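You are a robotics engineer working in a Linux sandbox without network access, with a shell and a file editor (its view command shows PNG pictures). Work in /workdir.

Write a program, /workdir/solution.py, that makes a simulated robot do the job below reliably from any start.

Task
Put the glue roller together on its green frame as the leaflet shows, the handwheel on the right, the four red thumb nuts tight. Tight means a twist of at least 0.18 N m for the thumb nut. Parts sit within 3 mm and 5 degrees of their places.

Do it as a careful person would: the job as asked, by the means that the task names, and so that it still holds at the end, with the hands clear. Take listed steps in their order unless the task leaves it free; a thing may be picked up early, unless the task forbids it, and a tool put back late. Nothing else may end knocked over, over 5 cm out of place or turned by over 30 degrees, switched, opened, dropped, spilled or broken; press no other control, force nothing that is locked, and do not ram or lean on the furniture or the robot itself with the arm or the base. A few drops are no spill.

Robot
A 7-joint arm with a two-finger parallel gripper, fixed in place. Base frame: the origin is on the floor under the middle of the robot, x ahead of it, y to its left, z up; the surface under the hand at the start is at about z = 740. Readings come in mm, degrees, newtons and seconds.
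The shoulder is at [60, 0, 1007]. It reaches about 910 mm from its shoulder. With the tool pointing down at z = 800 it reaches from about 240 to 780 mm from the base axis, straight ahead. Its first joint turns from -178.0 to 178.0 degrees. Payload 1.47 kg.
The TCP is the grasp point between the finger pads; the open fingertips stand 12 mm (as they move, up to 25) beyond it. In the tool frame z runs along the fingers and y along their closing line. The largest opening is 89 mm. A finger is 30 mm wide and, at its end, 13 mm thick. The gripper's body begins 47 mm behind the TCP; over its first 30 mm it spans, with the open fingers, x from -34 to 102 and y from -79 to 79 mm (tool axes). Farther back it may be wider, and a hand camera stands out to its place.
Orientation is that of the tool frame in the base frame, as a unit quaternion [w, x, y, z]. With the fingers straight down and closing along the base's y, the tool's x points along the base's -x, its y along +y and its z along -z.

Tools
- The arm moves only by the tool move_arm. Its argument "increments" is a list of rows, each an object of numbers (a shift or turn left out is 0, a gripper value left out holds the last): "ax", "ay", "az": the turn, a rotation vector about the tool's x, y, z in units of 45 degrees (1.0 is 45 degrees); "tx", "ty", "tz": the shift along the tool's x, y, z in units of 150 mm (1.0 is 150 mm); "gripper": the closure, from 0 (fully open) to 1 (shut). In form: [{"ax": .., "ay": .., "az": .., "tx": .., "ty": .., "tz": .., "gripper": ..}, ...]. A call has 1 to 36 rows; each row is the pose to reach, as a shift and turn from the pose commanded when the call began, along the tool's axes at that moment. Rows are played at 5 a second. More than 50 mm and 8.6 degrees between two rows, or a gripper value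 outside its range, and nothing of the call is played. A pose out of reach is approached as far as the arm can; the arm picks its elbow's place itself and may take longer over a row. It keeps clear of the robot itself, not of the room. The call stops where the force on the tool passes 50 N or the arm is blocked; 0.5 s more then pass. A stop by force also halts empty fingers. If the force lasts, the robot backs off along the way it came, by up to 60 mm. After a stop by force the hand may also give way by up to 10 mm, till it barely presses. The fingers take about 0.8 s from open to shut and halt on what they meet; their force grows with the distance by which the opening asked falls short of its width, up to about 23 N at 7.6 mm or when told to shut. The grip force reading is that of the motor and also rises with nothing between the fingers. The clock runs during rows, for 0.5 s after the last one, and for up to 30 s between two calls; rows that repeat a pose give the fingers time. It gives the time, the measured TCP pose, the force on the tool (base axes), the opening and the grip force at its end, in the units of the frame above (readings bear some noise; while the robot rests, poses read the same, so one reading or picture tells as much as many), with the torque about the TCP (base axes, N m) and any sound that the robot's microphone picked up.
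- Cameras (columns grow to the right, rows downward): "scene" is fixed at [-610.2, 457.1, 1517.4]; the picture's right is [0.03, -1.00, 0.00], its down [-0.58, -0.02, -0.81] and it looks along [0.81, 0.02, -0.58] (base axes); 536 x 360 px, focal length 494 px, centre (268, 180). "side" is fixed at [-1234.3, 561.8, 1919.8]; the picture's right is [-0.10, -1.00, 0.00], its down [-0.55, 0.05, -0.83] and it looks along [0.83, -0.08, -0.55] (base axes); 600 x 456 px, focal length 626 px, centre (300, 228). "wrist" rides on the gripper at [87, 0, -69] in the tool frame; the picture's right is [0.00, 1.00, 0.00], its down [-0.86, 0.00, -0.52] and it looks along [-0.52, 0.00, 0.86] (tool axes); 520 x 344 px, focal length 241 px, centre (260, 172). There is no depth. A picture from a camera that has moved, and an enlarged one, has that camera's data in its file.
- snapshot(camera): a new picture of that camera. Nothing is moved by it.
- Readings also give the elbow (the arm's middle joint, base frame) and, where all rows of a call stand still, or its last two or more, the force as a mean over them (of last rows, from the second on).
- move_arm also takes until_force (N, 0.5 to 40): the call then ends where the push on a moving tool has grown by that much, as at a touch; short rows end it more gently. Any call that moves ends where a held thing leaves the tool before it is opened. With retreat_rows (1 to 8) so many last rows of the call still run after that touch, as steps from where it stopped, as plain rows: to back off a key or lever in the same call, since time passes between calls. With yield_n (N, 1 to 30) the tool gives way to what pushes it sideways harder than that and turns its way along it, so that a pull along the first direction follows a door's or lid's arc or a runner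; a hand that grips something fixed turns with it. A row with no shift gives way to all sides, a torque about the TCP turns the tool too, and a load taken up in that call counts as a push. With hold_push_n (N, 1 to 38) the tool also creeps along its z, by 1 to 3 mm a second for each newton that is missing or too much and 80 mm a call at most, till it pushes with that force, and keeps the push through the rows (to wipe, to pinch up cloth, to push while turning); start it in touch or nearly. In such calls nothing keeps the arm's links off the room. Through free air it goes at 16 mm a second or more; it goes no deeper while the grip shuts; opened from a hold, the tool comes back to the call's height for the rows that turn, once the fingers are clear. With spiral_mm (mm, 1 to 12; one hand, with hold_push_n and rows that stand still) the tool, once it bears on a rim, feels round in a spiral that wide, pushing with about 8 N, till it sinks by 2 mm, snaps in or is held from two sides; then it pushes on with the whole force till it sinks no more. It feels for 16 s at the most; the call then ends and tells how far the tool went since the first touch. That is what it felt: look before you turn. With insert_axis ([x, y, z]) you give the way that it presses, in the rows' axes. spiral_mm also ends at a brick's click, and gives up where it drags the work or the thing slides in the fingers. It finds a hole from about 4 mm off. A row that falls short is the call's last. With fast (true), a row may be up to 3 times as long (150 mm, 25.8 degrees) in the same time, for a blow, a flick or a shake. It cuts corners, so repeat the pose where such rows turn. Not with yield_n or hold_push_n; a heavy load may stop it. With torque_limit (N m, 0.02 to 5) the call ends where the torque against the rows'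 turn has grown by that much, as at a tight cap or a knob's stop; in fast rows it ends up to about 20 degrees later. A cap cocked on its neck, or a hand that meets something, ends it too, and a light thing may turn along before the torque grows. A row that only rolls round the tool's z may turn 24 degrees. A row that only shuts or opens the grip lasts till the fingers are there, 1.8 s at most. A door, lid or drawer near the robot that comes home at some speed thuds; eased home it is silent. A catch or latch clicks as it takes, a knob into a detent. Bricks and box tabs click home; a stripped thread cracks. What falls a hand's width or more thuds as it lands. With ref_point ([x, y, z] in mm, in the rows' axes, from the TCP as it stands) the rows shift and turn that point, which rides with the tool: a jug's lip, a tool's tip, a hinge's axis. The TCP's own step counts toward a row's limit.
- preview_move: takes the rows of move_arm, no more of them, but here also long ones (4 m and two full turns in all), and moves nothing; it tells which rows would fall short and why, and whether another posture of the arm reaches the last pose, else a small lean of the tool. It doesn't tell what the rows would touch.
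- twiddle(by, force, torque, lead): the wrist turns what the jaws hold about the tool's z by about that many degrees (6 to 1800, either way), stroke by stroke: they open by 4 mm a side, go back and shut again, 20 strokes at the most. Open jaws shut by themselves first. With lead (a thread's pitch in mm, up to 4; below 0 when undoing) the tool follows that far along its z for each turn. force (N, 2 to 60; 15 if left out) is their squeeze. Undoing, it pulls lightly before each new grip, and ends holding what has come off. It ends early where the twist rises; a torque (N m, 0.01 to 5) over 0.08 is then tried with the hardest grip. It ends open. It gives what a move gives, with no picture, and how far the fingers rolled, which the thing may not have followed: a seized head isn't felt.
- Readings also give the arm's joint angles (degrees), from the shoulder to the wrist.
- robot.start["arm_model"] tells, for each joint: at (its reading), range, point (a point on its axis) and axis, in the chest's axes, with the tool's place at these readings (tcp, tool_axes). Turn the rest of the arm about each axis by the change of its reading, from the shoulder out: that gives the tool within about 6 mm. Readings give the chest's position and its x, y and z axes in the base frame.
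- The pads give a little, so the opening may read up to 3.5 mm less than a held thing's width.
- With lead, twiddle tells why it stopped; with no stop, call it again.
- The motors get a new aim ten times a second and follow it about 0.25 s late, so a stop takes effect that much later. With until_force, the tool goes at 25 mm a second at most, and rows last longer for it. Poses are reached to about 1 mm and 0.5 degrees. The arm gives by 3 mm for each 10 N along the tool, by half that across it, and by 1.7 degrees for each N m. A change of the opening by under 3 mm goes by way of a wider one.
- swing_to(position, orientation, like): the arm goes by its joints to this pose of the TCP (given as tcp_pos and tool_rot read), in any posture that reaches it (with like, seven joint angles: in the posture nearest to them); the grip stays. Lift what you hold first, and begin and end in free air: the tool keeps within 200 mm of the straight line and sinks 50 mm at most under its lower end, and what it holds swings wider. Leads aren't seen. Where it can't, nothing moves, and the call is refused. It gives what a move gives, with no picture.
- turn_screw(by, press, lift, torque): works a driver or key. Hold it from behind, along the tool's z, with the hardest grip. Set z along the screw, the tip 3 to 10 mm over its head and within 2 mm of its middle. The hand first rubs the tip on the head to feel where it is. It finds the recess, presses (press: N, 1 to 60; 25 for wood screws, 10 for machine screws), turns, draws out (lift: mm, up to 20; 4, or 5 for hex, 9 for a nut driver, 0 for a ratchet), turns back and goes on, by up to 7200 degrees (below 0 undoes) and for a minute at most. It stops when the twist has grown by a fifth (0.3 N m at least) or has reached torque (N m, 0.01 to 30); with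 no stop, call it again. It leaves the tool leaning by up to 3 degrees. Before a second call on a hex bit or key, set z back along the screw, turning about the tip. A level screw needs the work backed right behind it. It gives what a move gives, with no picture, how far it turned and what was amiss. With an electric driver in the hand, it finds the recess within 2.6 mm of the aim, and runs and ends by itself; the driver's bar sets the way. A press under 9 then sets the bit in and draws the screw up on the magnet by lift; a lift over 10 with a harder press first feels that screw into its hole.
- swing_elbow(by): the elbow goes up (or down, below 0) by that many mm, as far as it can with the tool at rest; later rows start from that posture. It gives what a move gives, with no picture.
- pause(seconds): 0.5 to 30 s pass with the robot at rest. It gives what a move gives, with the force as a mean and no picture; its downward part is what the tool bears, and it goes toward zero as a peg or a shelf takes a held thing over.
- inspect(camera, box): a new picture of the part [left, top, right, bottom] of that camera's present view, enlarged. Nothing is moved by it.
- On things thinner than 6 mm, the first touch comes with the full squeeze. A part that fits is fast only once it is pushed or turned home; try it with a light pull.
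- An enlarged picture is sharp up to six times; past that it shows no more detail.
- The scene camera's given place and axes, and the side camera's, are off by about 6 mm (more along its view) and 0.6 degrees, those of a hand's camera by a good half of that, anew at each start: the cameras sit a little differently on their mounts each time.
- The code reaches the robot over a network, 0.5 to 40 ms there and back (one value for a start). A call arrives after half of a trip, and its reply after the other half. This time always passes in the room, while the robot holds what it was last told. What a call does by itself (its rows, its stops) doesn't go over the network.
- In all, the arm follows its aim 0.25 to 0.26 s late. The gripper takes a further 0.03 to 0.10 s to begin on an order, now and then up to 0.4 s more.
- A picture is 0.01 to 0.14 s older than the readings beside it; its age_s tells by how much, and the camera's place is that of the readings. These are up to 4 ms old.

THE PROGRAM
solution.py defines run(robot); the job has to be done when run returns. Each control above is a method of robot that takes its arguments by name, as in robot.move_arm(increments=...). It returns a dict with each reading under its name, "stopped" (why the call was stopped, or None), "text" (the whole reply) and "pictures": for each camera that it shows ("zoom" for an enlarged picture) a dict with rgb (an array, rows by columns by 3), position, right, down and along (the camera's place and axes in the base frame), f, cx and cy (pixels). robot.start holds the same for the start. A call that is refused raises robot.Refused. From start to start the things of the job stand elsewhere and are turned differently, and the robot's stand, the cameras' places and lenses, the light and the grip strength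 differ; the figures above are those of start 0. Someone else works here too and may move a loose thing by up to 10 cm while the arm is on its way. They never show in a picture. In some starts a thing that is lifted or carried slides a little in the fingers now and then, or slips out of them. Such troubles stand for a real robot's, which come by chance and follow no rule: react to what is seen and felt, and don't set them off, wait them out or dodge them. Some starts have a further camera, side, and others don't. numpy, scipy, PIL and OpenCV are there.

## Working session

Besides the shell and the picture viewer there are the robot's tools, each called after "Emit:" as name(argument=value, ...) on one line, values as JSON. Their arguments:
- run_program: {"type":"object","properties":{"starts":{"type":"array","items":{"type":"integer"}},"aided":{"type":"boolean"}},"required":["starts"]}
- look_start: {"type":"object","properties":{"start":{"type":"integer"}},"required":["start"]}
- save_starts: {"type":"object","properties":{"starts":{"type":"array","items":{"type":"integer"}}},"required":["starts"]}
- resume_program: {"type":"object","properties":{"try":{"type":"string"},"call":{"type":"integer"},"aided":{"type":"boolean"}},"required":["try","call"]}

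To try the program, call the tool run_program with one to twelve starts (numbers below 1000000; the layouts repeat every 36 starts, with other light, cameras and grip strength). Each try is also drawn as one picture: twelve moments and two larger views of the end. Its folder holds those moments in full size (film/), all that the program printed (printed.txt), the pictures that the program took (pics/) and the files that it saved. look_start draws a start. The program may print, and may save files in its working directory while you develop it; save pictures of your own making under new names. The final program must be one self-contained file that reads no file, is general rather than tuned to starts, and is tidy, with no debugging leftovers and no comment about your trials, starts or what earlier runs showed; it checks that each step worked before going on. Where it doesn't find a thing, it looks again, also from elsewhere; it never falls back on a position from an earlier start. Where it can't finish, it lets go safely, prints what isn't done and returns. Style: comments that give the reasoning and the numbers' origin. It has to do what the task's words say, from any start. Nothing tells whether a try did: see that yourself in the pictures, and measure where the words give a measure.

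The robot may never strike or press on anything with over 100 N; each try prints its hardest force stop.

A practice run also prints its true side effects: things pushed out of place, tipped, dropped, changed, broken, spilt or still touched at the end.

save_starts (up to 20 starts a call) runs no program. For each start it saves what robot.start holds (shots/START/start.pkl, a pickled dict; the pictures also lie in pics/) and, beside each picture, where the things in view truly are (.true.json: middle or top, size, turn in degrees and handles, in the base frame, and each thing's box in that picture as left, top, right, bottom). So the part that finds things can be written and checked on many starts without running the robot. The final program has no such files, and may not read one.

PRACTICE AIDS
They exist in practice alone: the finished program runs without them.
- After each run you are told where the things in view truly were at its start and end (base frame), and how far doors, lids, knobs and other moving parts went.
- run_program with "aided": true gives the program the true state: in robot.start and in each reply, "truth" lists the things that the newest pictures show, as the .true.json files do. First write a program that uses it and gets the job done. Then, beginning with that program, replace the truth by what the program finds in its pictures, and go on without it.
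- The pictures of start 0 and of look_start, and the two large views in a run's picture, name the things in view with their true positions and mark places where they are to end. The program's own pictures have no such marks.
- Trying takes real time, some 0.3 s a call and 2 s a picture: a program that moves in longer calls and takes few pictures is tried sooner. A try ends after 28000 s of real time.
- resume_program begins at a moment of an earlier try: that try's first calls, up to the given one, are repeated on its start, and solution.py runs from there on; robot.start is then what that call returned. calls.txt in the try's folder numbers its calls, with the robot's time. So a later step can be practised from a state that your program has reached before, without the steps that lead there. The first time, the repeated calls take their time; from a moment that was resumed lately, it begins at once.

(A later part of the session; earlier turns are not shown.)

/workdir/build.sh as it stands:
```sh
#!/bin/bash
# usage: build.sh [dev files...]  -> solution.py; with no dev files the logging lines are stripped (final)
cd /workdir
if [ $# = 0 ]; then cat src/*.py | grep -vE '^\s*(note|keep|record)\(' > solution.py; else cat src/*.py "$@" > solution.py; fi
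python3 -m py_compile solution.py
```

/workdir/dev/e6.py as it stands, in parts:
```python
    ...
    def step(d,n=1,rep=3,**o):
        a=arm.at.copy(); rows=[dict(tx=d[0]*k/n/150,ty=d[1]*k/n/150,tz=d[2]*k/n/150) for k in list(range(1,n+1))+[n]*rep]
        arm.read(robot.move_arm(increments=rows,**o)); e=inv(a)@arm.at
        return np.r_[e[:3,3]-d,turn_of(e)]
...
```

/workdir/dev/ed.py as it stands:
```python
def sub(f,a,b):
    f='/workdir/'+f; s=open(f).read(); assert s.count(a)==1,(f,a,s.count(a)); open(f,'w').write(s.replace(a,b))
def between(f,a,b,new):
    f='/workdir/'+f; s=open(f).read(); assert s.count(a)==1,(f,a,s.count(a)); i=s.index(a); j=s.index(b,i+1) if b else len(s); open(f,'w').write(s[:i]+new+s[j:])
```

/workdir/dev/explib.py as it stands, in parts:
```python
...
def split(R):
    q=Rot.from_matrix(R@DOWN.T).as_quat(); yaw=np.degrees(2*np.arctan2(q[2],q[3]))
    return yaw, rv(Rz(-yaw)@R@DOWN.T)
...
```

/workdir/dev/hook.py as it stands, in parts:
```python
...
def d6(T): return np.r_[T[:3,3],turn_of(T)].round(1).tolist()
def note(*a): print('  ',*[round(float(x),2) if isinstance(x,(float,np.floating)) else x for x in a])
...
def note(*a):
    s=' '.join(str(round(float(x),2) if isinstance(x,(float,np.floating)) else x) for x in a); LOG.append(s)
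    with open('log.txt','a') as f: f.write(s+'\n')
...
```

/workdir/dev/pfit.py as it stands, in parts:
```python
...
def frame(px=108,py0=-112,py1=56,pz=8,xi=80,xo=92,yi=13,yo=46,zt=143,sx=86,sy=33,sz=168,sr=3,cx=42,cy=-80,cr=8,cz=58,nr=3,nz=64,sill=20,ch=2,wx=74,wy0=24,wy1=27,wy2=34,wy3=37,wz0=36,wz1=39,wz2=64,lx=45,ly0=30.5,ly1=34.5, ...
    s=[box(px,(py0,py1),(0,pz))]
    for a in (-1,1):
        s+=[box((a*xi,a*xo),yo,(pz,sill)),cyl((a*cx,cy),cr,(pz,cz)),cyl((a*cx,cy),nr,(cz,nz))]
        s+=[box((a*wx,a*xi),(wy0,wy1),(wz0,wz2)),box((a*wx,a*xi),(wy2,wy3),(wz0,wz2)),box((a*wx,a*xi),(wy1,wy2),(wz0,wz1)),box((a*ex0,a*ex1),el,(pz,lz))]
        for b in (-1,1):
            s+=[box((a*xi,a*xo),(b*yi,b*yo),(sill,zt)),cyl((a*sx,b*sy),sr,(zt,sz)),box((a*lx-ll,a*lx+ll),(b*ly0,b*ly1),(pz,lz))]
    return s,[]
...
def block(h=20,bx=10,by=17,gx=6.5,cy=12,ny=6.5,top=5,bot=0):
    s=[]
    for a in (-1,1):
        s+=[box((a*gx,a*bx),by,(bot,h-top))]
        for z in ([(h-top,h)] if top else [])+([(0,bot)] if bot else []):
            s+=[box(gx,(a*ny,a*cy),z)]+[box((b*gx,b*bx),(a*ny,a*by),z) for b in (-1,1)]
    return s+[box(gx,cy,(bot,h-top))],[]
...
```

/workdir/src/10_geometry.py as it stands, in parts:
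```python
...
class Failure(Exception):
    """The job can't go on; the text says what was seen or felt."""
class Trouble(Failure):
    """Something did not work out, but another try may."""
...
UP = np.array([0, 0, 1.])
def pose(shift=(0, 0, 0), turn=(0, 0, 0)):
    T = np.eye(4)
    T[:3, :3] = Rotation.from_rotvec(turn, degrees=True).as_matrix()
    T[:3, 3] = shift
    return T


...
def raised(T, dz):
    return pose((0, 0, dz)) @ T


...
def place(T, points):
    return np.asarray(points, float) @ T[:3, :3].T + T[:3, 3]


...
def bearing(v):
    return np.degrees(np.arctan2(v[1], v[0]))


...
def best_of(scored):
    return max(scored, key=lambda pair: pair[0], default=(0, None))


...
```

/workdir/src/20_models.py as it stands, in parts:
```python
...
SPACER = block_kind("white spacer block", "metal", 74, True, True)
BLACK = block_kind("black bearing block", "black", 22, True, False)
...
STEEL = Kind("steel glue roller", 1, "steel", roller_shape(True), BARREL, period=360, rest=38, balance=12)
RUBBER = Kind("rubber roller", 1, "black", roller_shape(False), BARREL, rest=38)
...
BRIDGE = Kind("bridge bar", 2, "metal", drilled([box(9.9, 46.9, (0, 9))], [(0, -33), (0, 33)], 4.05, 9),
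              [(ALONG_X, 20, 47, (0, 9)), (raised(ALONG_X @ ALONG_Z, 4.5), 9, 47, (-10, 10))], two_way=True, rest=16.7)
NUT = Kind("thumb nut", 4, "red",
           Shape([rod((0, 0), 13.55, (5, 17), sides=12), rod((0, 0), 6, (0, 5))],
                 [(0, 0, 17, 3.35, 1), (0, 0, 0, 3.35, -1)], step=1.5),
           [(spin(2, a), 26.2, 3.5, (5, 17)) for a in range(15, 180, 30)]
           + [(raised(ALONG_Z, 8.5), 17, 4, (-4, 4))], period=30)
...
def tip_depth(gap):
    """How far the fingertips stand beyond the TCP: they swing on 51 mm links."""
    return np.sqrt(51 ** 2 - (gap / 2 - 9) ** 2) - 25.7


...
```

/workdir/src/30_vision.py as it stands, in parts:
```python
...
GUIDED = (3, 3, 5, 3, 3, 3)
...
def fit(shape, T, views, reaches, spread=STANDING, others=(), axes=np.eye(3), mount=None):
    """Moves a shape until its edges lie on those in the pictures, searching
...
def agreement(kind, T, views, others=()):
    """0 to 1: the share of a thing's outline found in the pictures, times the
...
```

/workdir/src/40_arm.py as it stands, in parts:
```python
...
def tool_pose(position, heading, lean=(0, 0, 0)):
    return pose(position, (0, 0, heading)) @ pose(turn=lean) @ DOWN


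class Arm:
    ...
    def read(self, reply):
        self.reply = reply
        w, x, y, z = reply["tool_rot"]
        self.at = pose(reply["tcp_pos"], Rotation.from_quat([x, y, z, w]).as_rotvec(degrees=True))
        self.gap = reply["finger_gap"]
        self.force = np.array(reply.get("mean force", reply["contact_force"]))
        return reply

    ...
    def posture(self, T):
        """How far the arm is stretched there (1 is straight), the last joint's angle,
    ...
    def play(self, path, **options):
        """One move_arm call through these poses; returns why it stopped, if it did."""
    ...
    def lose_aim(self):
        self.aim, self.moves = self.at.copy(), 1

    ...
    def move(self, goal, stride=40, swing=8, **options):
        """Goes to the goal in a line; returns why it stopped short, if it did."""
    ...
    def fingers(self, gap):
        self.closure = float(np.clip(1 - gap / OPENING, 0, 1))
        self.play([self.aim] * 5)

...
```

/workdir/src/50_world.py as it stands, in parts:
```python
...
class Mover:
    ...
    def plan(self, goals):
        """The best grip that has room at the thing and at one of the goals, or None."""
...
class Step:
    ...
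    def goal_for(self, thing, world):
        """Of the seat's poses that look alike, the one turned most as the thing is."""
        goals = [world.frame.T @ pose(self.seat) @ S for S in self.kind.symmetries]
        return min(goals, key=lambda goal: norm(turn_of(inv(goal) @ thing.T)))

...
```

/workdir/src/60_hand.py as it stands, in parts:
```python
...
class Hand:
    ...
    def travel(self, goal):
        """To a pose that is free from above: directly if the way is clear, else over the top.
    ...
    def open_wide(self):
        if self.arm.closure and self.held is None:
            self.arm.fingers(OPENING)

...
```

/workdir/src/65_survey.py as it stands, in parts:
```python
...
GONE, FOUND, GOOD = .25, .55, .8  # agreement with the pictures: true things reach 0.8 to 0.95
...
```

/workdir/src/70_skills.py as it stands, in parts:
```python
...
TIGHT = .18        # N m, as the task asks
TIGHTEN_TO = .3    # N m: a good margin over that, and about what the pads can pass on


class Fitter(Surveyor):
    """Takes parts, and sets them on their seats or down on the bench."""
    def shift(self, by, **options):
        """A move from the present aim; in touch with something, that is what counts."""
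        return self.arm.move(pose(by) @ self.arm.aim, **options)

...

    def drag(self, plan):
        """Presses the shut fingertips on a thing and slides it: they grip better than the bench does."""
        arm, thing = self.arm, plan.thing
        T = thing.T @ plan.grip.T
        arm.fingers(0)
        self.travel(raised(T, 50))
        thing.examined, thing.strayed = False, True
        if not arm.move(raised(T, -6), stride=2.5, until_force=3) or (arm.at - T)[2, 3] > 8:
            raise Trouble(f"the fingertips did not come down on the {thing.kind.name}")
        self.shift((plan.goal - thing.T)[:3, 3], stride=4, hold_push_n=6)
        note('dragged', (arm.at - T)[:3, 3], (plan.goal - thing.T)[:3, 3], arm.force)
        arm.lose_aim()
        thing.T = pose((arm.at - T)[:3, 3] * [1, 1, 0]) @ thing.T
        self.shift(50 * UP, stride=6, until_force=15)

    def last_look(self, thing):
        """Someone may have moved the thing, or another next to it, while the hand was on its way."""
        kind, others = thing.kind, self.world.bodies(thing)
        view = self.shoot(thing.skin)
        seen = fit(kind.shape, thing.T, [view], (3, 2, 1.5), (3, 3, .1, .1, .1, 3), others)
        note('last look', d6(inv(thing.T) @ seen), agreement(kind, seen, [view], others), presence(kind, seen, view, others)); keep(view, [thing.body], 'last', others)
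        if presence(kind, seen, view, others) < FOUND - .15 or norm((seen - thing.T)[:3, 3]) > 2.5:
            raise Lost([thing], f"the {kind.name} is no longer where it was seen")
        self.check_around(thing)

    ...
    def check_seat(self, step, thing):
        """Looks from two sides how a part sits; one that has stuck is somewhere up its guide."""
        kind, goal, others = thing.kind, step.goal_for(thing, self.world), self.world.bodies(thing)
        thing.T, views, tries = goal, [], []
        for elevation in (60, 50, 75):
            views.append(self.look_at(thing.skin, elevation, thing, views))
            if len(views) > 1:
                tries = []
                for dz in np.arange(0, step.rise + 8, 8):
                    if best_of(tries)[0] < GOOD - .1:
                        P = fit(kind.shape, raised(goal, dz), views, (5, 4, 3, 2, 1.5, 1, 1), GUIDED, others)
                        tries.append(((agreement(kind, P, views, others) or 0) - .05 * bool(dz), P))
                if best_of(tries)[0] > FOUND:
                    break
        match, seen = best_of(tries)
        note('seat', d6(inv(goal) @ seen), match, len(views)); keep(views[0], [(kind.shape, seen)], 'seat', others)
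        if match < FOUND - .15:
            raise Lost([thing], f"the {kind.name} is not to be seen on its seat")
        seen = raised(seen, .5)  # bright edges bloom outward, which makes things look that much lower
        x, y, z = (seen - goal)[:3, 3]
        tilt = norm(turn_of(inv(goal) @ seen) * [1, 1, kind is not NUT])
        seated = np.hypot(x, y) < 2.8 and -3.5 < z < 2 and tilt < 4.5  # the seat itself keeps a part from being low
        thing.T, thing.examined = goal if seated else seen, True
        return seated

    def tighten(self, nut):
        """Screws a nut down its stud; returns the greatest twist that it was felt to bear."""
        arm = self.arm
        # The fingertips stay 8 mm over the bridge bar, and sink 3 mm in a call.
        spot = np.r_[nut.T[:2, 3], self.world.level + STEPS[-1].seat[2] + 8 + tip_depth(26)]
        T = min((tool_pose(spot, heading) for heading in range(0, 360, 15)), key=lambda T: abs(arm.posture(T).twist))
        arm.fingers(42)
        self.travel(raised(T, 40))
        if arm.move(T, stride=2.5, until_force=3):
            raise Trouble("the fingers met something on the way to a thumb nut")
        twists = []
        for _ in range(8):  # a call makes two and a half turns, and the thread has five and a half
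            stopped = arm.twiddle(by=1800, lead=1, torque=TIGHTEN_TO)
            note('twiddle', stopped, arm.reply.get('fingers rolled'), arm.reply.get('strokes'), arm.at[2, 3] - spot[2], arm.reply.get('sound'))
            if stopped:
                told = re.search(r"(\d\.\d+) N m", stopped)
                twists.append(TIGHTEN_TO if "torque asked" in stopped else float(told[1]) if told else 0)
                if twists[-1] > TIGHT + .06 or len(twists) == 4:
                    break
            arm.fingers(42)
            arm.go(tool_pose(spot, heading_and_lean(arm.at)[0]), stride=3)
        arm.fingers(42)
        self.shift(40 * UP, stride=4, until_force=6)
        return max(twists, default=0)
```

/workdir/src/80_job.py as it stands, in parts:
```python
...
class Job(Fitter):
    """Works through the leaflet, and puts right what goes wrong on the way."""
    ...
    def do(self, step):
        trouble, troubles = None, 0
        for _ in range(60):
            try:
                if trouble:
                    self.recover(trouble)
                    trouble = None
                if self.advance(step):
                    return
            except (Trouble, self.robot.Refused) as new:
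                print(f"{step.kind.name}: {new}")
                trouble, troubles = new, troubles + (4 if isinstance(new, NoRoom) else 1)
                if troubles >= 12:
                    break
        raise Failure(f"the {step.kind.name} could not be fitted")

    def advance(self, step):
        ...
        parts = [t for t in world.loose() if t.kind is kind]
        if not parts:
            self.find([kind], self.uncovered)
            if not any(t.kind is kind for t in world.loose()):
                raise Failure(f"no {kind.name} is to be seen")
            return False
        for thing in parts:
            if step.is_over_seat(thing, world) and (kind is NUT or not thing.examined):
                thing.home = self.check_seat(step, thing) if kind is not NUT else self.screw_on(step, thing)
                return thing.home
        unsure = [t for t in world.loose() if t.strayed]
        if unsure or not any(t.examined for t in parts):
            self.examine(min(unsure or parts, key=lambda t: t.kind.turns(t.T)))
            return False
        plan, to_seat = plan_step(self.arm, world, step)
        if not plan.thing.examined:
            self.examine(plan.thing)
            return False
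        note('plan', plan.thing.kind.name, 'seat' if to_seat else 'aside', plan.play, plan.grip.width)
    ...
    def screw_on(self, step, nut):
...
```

```bash
cd /workdir; cat dev/ed.py; cat > /tmp/e.py <<'EOF'
exec(open('dev/ed.py').read())
f='src/70_skills.py'
between(f,'    def drag(self, plan):','    def last_look(self, thing):','''    def slide(self, thing, T, by, push):
        """Presses the shut fingertips on a thing at T and slides it: they grip
        better than what it lies on does. Returns how far they went."""
        arm = self.arm
        arm.fingers(0)
        self.travel(raised(T, 50))
        if not arm.move(raised(T, -6), stride=2.5, until_force=3) or (arm.at - T)[2, 3] > 8:
            raise Trouble(f"the fingertips did not come down on the {thing.kind.name}")
        self.shift(by, stride=min(4, norm(by) / 8), hold_push_n=push)  # the push takes some rows to build up
        note('dragged', (arm.at - T)[:3, 3], by, arm.force)
        arm.lose_aim()
        went = (arm.at - T)[:3, 3] * [1, 1, 0]
        self.shift(50 * UP, stride=6, until_force=15)
        return went

    def drag(self, plan):
        thing = plan.thing
        thing.examined, thing.strayed = False, True
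        thing.T = pose(self.slide(thing, thing.T @ plan.grip.T, (plan.goal - thing.T)[:3, 3], 6)) @ thing.T

''')
sub(f,'''                for dz in np.arange(0, step.rise + 8, 8):
                    if best_of(tries)[0] < GOOD - .1:
                        P = fit(kind.shape, raised(goal, dz), views, (5, 4, 3, 2, 1.5, 1, 1), GUIDED, others)
                        tries.append(((agreement(kind, P, views, others) or 0) - .05 * bool(dz), P))
''','''                for dz in [0] + [ON_COLLAR] * (kind in ROLLER_UNDER) + list(np.arange(8, step.rise + 8, 8)):
                    if dz == ON_COLLAR or best_of(tries)[0] < GOOD - .1:
                        P = fit(kind.shape, raised(goal, dz), views, (5, 4, 3, 2, 1.5, 1, 1), GUIDED, others)
                        tries.append(((agreement(kind, P, views, others) or 0) - .03 * bool(dz) - .02 * (dz >= 8), P))
''')
sub(f,'''    def tighten(self, nut):''','''    def ease_off_collar(self, step, block):
        """A roller has 2 mm of end play. At the end of that, its collar stands under the block's
        notch and holds it up. Slides the roller back; returns whether the block is then seated."""
        world, F = self.world, self.world.frame.T
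        height = (block.T - step.goal_for(block, world))[2, 3]
        if step.kind not in ROLLER_UNDER or abs(height - ON_COLLAR) > 3:
            return False
        roller = next(t for t in world.things if t.kind is ROLLER_UNDER[step.kind])
        top = roller.T[:3, 3] + (22 + tip_depth(0)) * UP
        T = min((tool_pose(top, bearing(F[:, 0]) + turn) for turn in (0, 180)),
                key=lambda T: abs(self.arm.posture(T).twist))
        self.slide(roller, T, -np.sign(step.seat[0]) * 3.5 * F[:3, 0], 12)  # the arm's give takes up 1.5 of that
        return self.check_seat(step, block)

    def tighten(self, nut):''')
sub(f,'''TIGHTEN_TO = .3    # N m: a good margin over that, and about what the pads can pass on
''','''TIGHTEN_TO = .3    # N m: a good margin over that, and about what the pads can pass on
ROLLER_UNDER = {SPACER: STEEL, BLACK: RUBBER}
ON_COLLAR = 4.5    # mm that a block stands high with its 13 mm notch on a 16 mm collar
''')
f='src/80_job.py'
sub(f,'''                thing.home = self.check_seat(step, thing) if kind is not NUT else self.screw_on(step, thing)
                return thing.home
''','''                thing.home = self.screw_on(step, thing) if kind is NUT else (
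                    self.check_seat(step, thing) or self.ease_off_collar(step, thing))
                return thing.home
''')
sub(f,'for _ in range(60):','for _ in range(90):')
sub(f,'troubles + (4 if isinstance(new, NoRoom) else 1)','troubles + (6 if isinstance(new, NoRoom) else 1)')
sub(f,'troubles >= 12','troubles >= 18')
EOF
python3 /tmp/e.py
cat > dev/collar.py <<'EOF'

# dev test: slide the roller to its stop under the block that comes next
def truth_line(job,tag):
    F=job.world.frame.T
    r=job.robot.r.snapshot(camera='wrist')
    note('TRUTH',tag,[(t['name'].split()[0],(place(inv(F),np.array(t['centre']))).round(1).tolist()) for t in r.get('truth') or [] if any(k in t['name'] for k in('roller','spacer','black','brass')) and norm(place(inv(F),np.array(t['centre']))[:2])<100 and 'glue roller frame' not in t['name']])
_do3=Job.do
def _do4(self,step):
    if step.kind in (BRIDGE,NUT): raise Failure('test over')
    if step.kind in ROLLER_UNDER:
        F=self.world.frame.T; roller=next(t for t in self.world.things if t.kind is ROLLER_UNDER[step.kind])
        top=roller.T[:3,3]+(22+tip_depth(0))*UP
        T=min((tool_pose(top,bearing(F[:,0])+turn) for turn in (0,180)),key=lambda T:abs(self.arm.posture(T).twist))
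        self.travel(raised(T,120)); truth_line(self,'before push')
        self.slide(roller,T,np.sign(step.seat[0])*7*F[:3,0],12); self.travel(raised(T,120)); self.open_wide(); truth_line(self,'pushed')
    _do3(self,step)
    if step.kind in ROLLER_UNDER: truth_line(self,'done')
Job.do=_do4
_cs=Fitter.check_seat
def _cs2(self,step,thing):
    r=_cs(self,step,thing)
    if step.kind in ROLLER_UNDER: truth_line(self,f'check {r}')
    return r
Fitter.check_seat=_cs2
EOF
./build.sh dev/hook.py dev/collar.py; grep -n "def best_of" -A4 src/10_geometry.py
```

```text
def sub(f,a,b):
    f='/workdir/'+f; s=open(f).read(); assert s.count(a)==1,(f,a,s.count(a)); open(f,'w').write(s.replace(a,b))
def between(f,a,b,new):
    f='/workdir/'+f; s=open(f).read(); assert s.count(a)==1,(f,a,s.count(a)); i=s.index(a); j=s.index(b,i+1) if b else len(s); open(f,'w').write(s[:i]+new+s[j:])
89:def best_of(scored):
90-    return max(scored, key=lambda pair: pair[0], default=(0, None))
91-
92-
93-def ring(centre, radius, n):
```

```bash
cd /workdir; cat > /tmp/e.py <<'EOF'
exec(open('dev/ed.py').read())
f='src/70_skills.py'
sub(f,'''- .03 * bool(dz) - .02 * (dz >= 8), P))''','''- .04 * bool(dz), P))''')
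sub(f,'''note('seat', d6(inv(goal) @ seen), match, len(views));''','''note('seat', d6(inv(goal) @ seen), match, len(views), [(round(float(m), 2), round(float((P - goal)[2, 3]), 1)) for m, P in tries]);''')
EOF
python3 /tmp/e.py; ./build.sh dev/hook.py dev/collar.py
```

```text
(no output)
```

Emit:
run_program(starts=[182,52,120,145,163,140], aided=true)

```text
start 182: the program ran to its end; ended at 1267 s after 552 calls; force stops 0; side effects: none; picture: runs/035_start182/film.png
truly, at the start (base frame, mm): steel glue roller middle [529.0, 388.0, 778.0], turned -90.0 degrees; rubber roller middle [616.0, 400.0, 778.0], turned -90.0 degrees; glue trough middle [699.0, 324.0, 754.0], turned -88.0 degrees; feed table middle [712.0, -345.0, 750.0], turned -17.0 degrees; orange wiper bar middle [730.0, 120.0, 765.0], turned -90.0 degrees; brass bearing block middle [703.0, -108.0, 750.0], turned 106.0 degrees; white spacer block middle [690.0, -24.0, 777.0], turned 19.0 degrees; black bearing block middle [580.0, -84.0, 751.0], turned -171.0 degrees; bridge bar middle [710.0, -215.0, 761.0], turned -90.0 degrees; brass bearing block middle [480.0, 125.0, 750.0], turned 94.0 degrees; white spacer block middle [466.0, -345.0, 777.0], turned -113.0 degrees; black bearing block middle [691.0, 101.0, 751.0], turned -144.0 degrees; bridge bar middle [710.0, -265.0, 761.0], turned -90.0 degrees; thumb nut middle [566.0, -35.0, 748.0], turned -91.0 degrees; thumb nut middle [607.0, -148.0, 748.0], turned 109.0 degrees; thumb nut middle [847.0, 101.0, 748.0], turned -161.0 degrees
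truly, at the end (base frame, mm): steel glue roller middle [610.0, 109.0, 789.0], turned -90.0 degrees; rubber roller middle [610.0, 120.0, 863.0], turned -90.0 degrees; glue trough middle [610.0, 120.0, 766.0], turned -90.0 degrees; feed table middle [530.0, 120.0, 816.0], turned 90.0 degrees; orange wiper bar middle [639.0, 120.0, 803.0], turned -90.0 degrees; brass bearing block middle [610.0, 35.0, 780.0], turned 89.0 degrees; white spacer block middle [610.0, 205.0, 827.0], turned 90.0 degrees; black bearing block middle [610.0, 205.0, 875.0], turned -90.0 degrees; bridge bar middle [710.0, -215.0, 761.0], turned -90.0 degrees; brass bearing block middle [610.0, 205.0, 780.0], turned 90.0 degrees; white spacer block middle [610.0, 35.0, 827.0], turned -90.0 degrees; black bearing block middle [610.0, 35.0, 875.0], turned -90.0 degrees; bridge bar middle [710.0, -265.0, 761.0], turned -90.0 degrees; thumb nut middle [566.0, -35.0, 748.0], turned -91.0 degrees; thumb nut middle [607.0, -148.0, 748.0], turned 109.0 degrees; thumb nut middle [847.0, 101.0, 748.0], turned -161.0 degrees
Stopped: test over. Not done: bridge bar, bridge bar, thumb nut, thumb nut, thumb nut, thumb nut
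{'aside': 56, 'swings': 0, 'back': 29} 901 {'move_arm': (419, 509), 'snapshot': (2, 1), 'inspect': (115, 52)}

start 52: the program ran to its end; ended at 1705 s after 735 calls; force stops 0; side effects: none; picture: runs/035_start52/film.png
truly, at the start (base frame, mm): steel glue roller middle [329.0, 688.0, 778.0], turned -90.0 degrees; rubber roller middle [416.0, 700.0, 778.0], turned -90.0 degrees; glue trough middle [490.0, 648.0, 754.0], turned -89.0 degrees; feed table middle [280.0, 25.0, 756.0], turned 95.0 degrees; orange wiper bar middle [530.0, 420.0, 765.0], turned -90.0 degrees; brass bearing block middle [488.0, 404.0, 750.0], turned 150.0 degrees; white spacer block middle [328.0, 270.0, 777.0], turned 94.0 degrees; black bearing block middle [574.0, 323.0, 751.0], turned -65.0 degrees; bridge bar middle [510.0, 85.0, 761.0], turned -90.0 degrees; brass bearing block middle [616.0, 419.0, 750.0], turned -34.0 degrees; white spacer block middle [635.0, 195.0, 777.0], turned 105.0 degrees; black bearing block middle [394.0, -58.0, 751.0], turned 64.0 degrees; bridge bar middle [510.0, 35.0, 761.0], turned -90.0 degrees; thumb nut middle [466.0, 237.0, 748.0], turned 17.0 degrees; thumb nut middle [516.0, 196.0, 748.0], turned 72.0 degrees; thumb nut middle [635.0, 299.0, 748.0], turned 18.0 degrees
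truly, at the end (base frame, mm): steel glue roller middle [410.0, 406.0, 789.0], turned -90.0 degrees; rubber roller middle [411.0, 419.0, 863.0], turned -90.0 degrees; glue trough middle [411.0, 420.0, 766.0], turned -90.0 degrees; feed table middle [330.0, 420.0, 816.0], turned -90.0 degrees; orange wiper bar middle [439.0, 420.0, 803.0], turned -90.0 degrees; brass bearing block middle [410.0, 505.0, 780.0], turned 90.0 degrees; white spacer block middle [410.0, 505.0, 827.0], turned 90.0 degrees; black bearing block middle [410.0, 335.0, 875.0], turned -90.0 degrees; bridge bar middle [510.0, 85.0, 761.0], turned -90.0 degrees; brass bearing block middle [410.0, 335.0, 780.0], turned -90.0 degrees; white spacer block middle [410.0, 335.0, 827.0], turned 90.0 degrees; black bearing block middle [410.0, 505.0, 875.0], turned 90.0 degrees; bridge bar middle [510.0, 35.0, 761.0], turned -90.0 degrees; thumb nut middle [466.0, 237.0, 748.0], turned 17.0 degrees; thumb nut middle [501.0, 202.0, 748.0], turned 66.0 degrees; thumb nut middle [635.0, 299.0, 748.0], turned 18.0 degrees
feed table: the arm was stopped: stopped in row 9: the held thing left the tool; the commanded pose is now the measured one
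white spacer block: the arm was stopped: stopped in row 8: the held thing left the tool; the commanded pose is now the measured one
black bearing block: the arm was stopped: stopped in row 10: the held thing left the tool; the commanded pose is now the measured one
Stopped: test over. Not done: bridge bar, bridge bar, thumb nut, thumb nut, thumb nut, thumb nut
{'aside': 133, 'swings': 9, 'back': 136} 1246 {'move_arm': (551, 710), 'snapshot': (2, 1), 'inspect': (157, 68), 'swing_elbow': (9, 5)}

start 120: the program ran to its end; ended at 1425 s after 627 calls; force stops 0; side effects: none; picture: runs/035_start120/film.png
truly, at the start (base frame, mm): steel glue roller middle [-6.0, 613.0, 778.0], turned -45.0 degrees; rubber roller middle [47.0, 683.0, 778.0], turned -45.0 degrees; glue trough middle [136.0, 696.0, 754.0], turned -45.0 degrees; feed table middle [585.0, 202.0, 759.0], turned -133.0 degrees; orange wiper bar middle [325.0, 566.0, 765.0], turned -45.0 degrees; brass bearing block middle [116.0, 402.0, 750.0], turned -154.0 degrees; white spacer block middle [309.0, 334.0, 777.0], turned 82.0 degrees; black bearing block middle [562.0, 454.0, 751.0], turned -119.0 degrees; bridge bar middle [548.0, 315.0, 761.0], turned -45.0 degrees; brass bearing block middle [442.0, 602.0, 750.0], turned -127.0 degrees; white spacer block middle [711.0, 265.0, 777.0], turned 102.0 degrees; black bearing block middle [467.0, 440.0, 751.0], turned 159.0 degrees; bridge bar middle [583.0, 279.0, 761.0], turned -45.0 degrees; thumb nut middle [397.0, 314.0, 748.0], turned 131.0 degrees; thumb nut middle [411.0, 374.0, 748.0], turned -45.0 degrees; thumb nut middle [414.0, 477.0, 748.0], turned 92.0 degrees
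truly, at the end (base frame, mm): steel glue roller middle [250.0, 471.0, 789.0], turned -45.0 degrees; rubber roller middle [241.0, 481.0, 863.0], turned -45.0 degrees; glue trough middle [241.0, 482.0, 766.0], turned -45.0 degrees; feed table middle [183.0, 424.0, 816.0], turned -45.0 degrees; orange wiper bar middle [261.0, 501.0, 803.0], turned -45.0 degrees; brass bearing block middle [180.0, 541.0, 780.0], turned 135.0 degrees; white spacer block middle [301.0, 421.0, 827.0], turned 135.0 degrees; black bearing block middle [180.0, 541.0, 875.0], turned 135.0 degrees; bridge bar middle [548.0, 315.0, 761.0], turned -45.0 degrees; brass bearing block middle [301.0, 420.0, 780.0], turned 135.0 degrees; white spacer block middle [180.0, 541.0, 827.0], turned 135.0 degrees; black bearing block middle [300.0, 421.0, 875.0], turned 135.0 degrees; bridge bar middle [583.0, 279.0, 761.0], turned -45.0 degrees; thumb nut middle [397.0, 314.0, 748.0], turned 131.0 degrees; thumb nut middle [411.0, 374.0, 748.0], turned -45.0 degrees; thumb nut middle [414.0, 477.0, 748.0], turned 92.0 degrees
Stopped: test over. Not done: bridge bar, bridge bar, thumb nut, thumb nut, thumb nut, thumb nut
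{'aside': 88, 'swings': 3, 'back': 100} 1010 {'move_arm': (485, 610), 'snapshot': (2, 1), 'inspect': (119, 53), 'swing_elbow': (3, 1)}

start 145: the program ran to its end; ended at 1382 s after 614 calls; force stops 0; side effects: none; picture: runs/035_start145/film.png
truly, at the start (base frame, mm): steel glue roller middle [65.0, 472.0, 778.0], turned -45.0 degrees; rubber roller middle [117.0, 541.0, 778.0], turned -45.0 degrees; glue trough middle [212.0, 562.0, 754.0], turned -36.0 degrees; feed table middle [699.0, 75.0, 750.0], turned -127.0 degrees; orange wiper bar middle [396.0, 424.0, 765.0], turned -45.0 degrees; brass bearing block middle [453.0, 210.0, 750.0], turned -136.0 degrees; white spacer block middle [559.0, 106.0, 777.0], turned -92.0 degrees; black bearing block middle [139.0, 331.0, 751.0], turned -154.0 degrees; bridge bar middle [619.0, 173.0, 761.0], turned -45.0 degrees; brass bearing block middle [211.0, 434.0, 750.0], turned 51.0 degrees; white spacer block middle [652.0, 304.0, 777.0], turned 128.0 degrees; black bearing block middle [586.0, -63.0, 751.0], turned 160.0 degrees; bridge bar middle [654.0, 138.0, 761.0], turned -45.0 degrees; thumb nut middle [421.0, 120.0, 748.0], turned 54.0 degrees; thumb nut middle [526.0, 215.0, 748.0], turned -119.0 degrees; thumb nut middle [546.0, 361.0, 748.0], turned 152.0 degrees
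truly, at the end (base frame, mm): steel glue roller middle [320.0, 330.0, 789.0], turned -45.0 degrees; rubber roller middle [311.0, 340.0, 863.0], turned -45.0 degrees; glue trough middle [311.0, 340.0, 766.0], turned -45.0 degrees; feed table middle [255.0, 283.0, 816.0], turned -45.0 degrees; orange wiper bar middle [331.0, 360.0, 803.0], turned -45.0 degrees; brass bearing block middle [372.0, 279.0, 780.0], turned -45.0 degrees; white spacer block middle [251.0, 399.0, 827.0], turned -45.0 degrees; black bearing block middle [372.0, 279.0, 875.0], turned 135.0 degrees; bridge bar middle [619.0, 173.0, 761.0], turned -45.0 degrees; brass bearing block middle [251.0, 400.0, 780.0], turned 135.0 degrees; white spacer block middle [371.0, 280.0, 827.0], turned 135.0 degrees; black bearing block middle [251.0, 399.0, 875.0], turned 135.0 degrees; bridge bar middle [654.0, 138.0, 761.0], turned -45.0 degrees; thumb nut middle [421.0, 120.0, 748.0], turned 54.0 degrees; thumb nut middle [526.0, 215.0, 748.0], turned -119.0 degrees; thumb nut middle [546.0, 361.0, 748.0], turned 152.0 degrees
white spacer block: the white spacer block slipped out of the fingers
Stopped: test over. Not done: bridge bar, bridge bar, thumb nut, thumb nut, thumb nut, thumb nut
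{'aside': 136, 'swings': 8, 'back': 118} 1021 {'move_arm': (457, 574), 'snapshot': (2, 1), 'inspect': (129, 57), 'swing_elbow': (8, 4)}

start 163: the program ran to its end; ended at 1348 s after 608 calls; force stops 0; side effects: none; picture: runs/035_start163/film.png
truly, at the start (base frame, mm): steel glue roller middle [529.0, 238.0, 778.0], turned -90.0 degrees; rubber roller middle [616.0, 250.0, 778.0], turned -90.0 degrees; glue trough middle [701.0, 207.0, 754.0], turned -90.0 degrees; feed table middle [621.0, -289.0, 767.0], turned 22.0 degrees; orange wiper bar middle [730.0, -30.0, 765.0], turned -90.0 degrees; brass bearing block middle [815.0, -85.0, 750.0], turned 26.0 degrees; white spacer block middle [523.0, -215.0, 777.0], turned -175.0 degrees; black bearing block middle [499.0, -545.0, 751.0], turned -109.0 degrees; bridge bar middle [710.0, -365.0, 761.0], turned -90.0 degrees; brass bearing block middle [592.0, -202.0, 750.0], turned 0.0 degrees; white spacer block middle [471.0, -183.0, 777.0], turned 112.0 degrees; black bearing block middle [565.0, -510.0, 751.0], turned -61.0 degrees; bridge bar middle [710.0, -415.0, 761.0], turned -90.0 degrees; thumb nut middle [640.0, -202.0, 748.0], turned -24.0 degrees; thumb nut middle [706.0, -182.0, 748.0], turned 72.0 degrees; thumb nut middle [695.0, -262.0, 749.0], turned 102.0 degrees
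truly, at the end (base frame, mm): steel glue roller middle [610.0, -44.0, 789.0], turned -90.0 degrees; rubber roller middle [610.0, -30.0, 863.0], turned 90.0 degrees; glue trough middle [611.0, -29.0, 766.0], turned 90.0 degrees; feed table middle [530.0, -29.0, 816.0], turned -90.0 degrees; orange wiper bar middle [639.0, -30.0, 803.0], turned -90.0 degrees; brass bearing block middle [610.0, -115.0, 780.0], turned 90.0 degrees; white spacer block middle [610.0, -115.0, 827.0], turned -90.0 degrees; black bearing block middle [610.0, 55.0, 875.0], turned -90.0 degrees; bridge bar middle [710.0, -365.0, 761.0], turned -90.0 degrees; brass bearing block middle [610.0, 55.0, 780.0], turned 90.0 degrees; white spacer block middle [610.0, 55.0, 827.0], turned -90.0 degrees; black bearing block middle [610.0, -115.0, 875.0], turned -90.0 degrees; bridge bar middle [710.0, -415.0, 761.0], turned -90.0 degrees; thumb nut middle [640.0, -202.0, 748.0], turned -24.0 degrees; thumb nut middle [595.0, -298.0, 748.0], turned 16.0 degrees; thumb nut middle [706.0, -182.0, 748.0], turned 72.0 degrees
Stopped: test over. Not done: bridge bar, bridge bar, thumb nut, thumb nut, thumb nut, thumb nut
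{'aside': 150, 'swings': 2, 'back': 39} 986 {'move_arm': (464, 551), 'snapshot': (2, 1), 'inspect': (123, 55), 'swing_elbow': (2, 2), 'swing_to': (1, 1)}

start 140: the program ran to its end; ended at 1331 s after 601 calls; force stops 0; side effects: none; picture: runs/035_start140/film.png
truly, at the start (base frame, mm): steel glue roller middle [135.0, 472.0, 778.0], turned -45.0 degrees; rubber roller middle [188.0, 541.0, 778.0], turned -45.0 degrees; glue trough middle [267.0, 574.0, 754.0], turned -45.0 degrees; feed table middle [601.0, 237.0, 759.0], turned 119.0 degrees; orange wiper bar middle [467.0, 424.0, 765.0], turned -45.0 degrees; brass bearing block middle [690.0, 234.0, 750.0], turned -17.0 degrees; white spacer block middle [542.0, 338.0, 777.0], turned 81.0 degrees; black bearing block middle [772.0, 31.0, 751.0], turned -25.0 degrees; bridge bar middle [689.0, 173.0, 761.0], turned -45.0 degrees; brass bearing block middle [393.0, 135.0, 750.0], turned -106.0 degrees; white spacer block middle [511.0, 176.0, 777.0], turned 91.0 degrees; black bearing block middle [673.0, 302.0, 751.0], turned 161.0 degrees; bridge bar middle [734.0, 129.0, 761.0], turned -44.0 degrees; thumb nut middle [471.0, 225.0, 748.0], turned 81.0 degrees; thumb nut middle [566.0, 219.0, 748.0], turned 103.0 degrees; thumb nut middle [625.0, 337.0, 748.0], turned -171.0 degrees
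truly, at the end (base frame, mm): steel glue roller middle [389.0, 332.0, 789.0], turned -45.0 degrees; rubber roller middle [381.0, 340.0, 863.0], turned -45.0 degrees; glue trough middle [382.0, 339.0, 766.0], turned 135.0 degrees; feed table middle [326.0, 283.0, 816.0], turned 135.0 degrees; orange wiper bar middle [403.0, 359.0, 803.0], turned -45.0 degrees; brass bearing block middle [442.0, 279.0, 780.0], turned -45.0 degrees; white spacer block middle [322.0, 399.0, 827.0], turned 135.0 degrees; black bearing block middle [442.0, 279.0, 875.0], turned -45.0 degrees; bridge bar middle [689.0, 173.0, 761.0], turned -45.0 degrees; brass bearing block middle [322.0, 399.0, 780.0], turned -45.0 degrees; white spacer block middle [442.0, 279.0, 827.0], turned 135.0 degrees; black bearing block middle [321.0, 399.0, 875.0], turned -45.0 degrees; bridge bar middle [734.0, 129.0, 761.0], turned -44.0 degrees; thumb nut middle [471.0, 225.0, 748.0], turned 81.0 degrees; thumb nut middle [566.0, 219.0, 748.0], turned 103.0 degrees; thumb nut middle [625.0, 337.0, 748.0], turned -171.0 degrees
feed table: the fingers found no feed table between them
Stopped: test over. Not done: bridge bar, bridge bar, thumb nut, thumb nut, thumb nut, thumb nut
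{'aside': 123, 'swings': 2, 'back': 144} 978 {'move_arm': (454, 548), 'snapshot': (2, 1), 'inspect': (127, 53), 'swing_elbow': (2, 1)}
```

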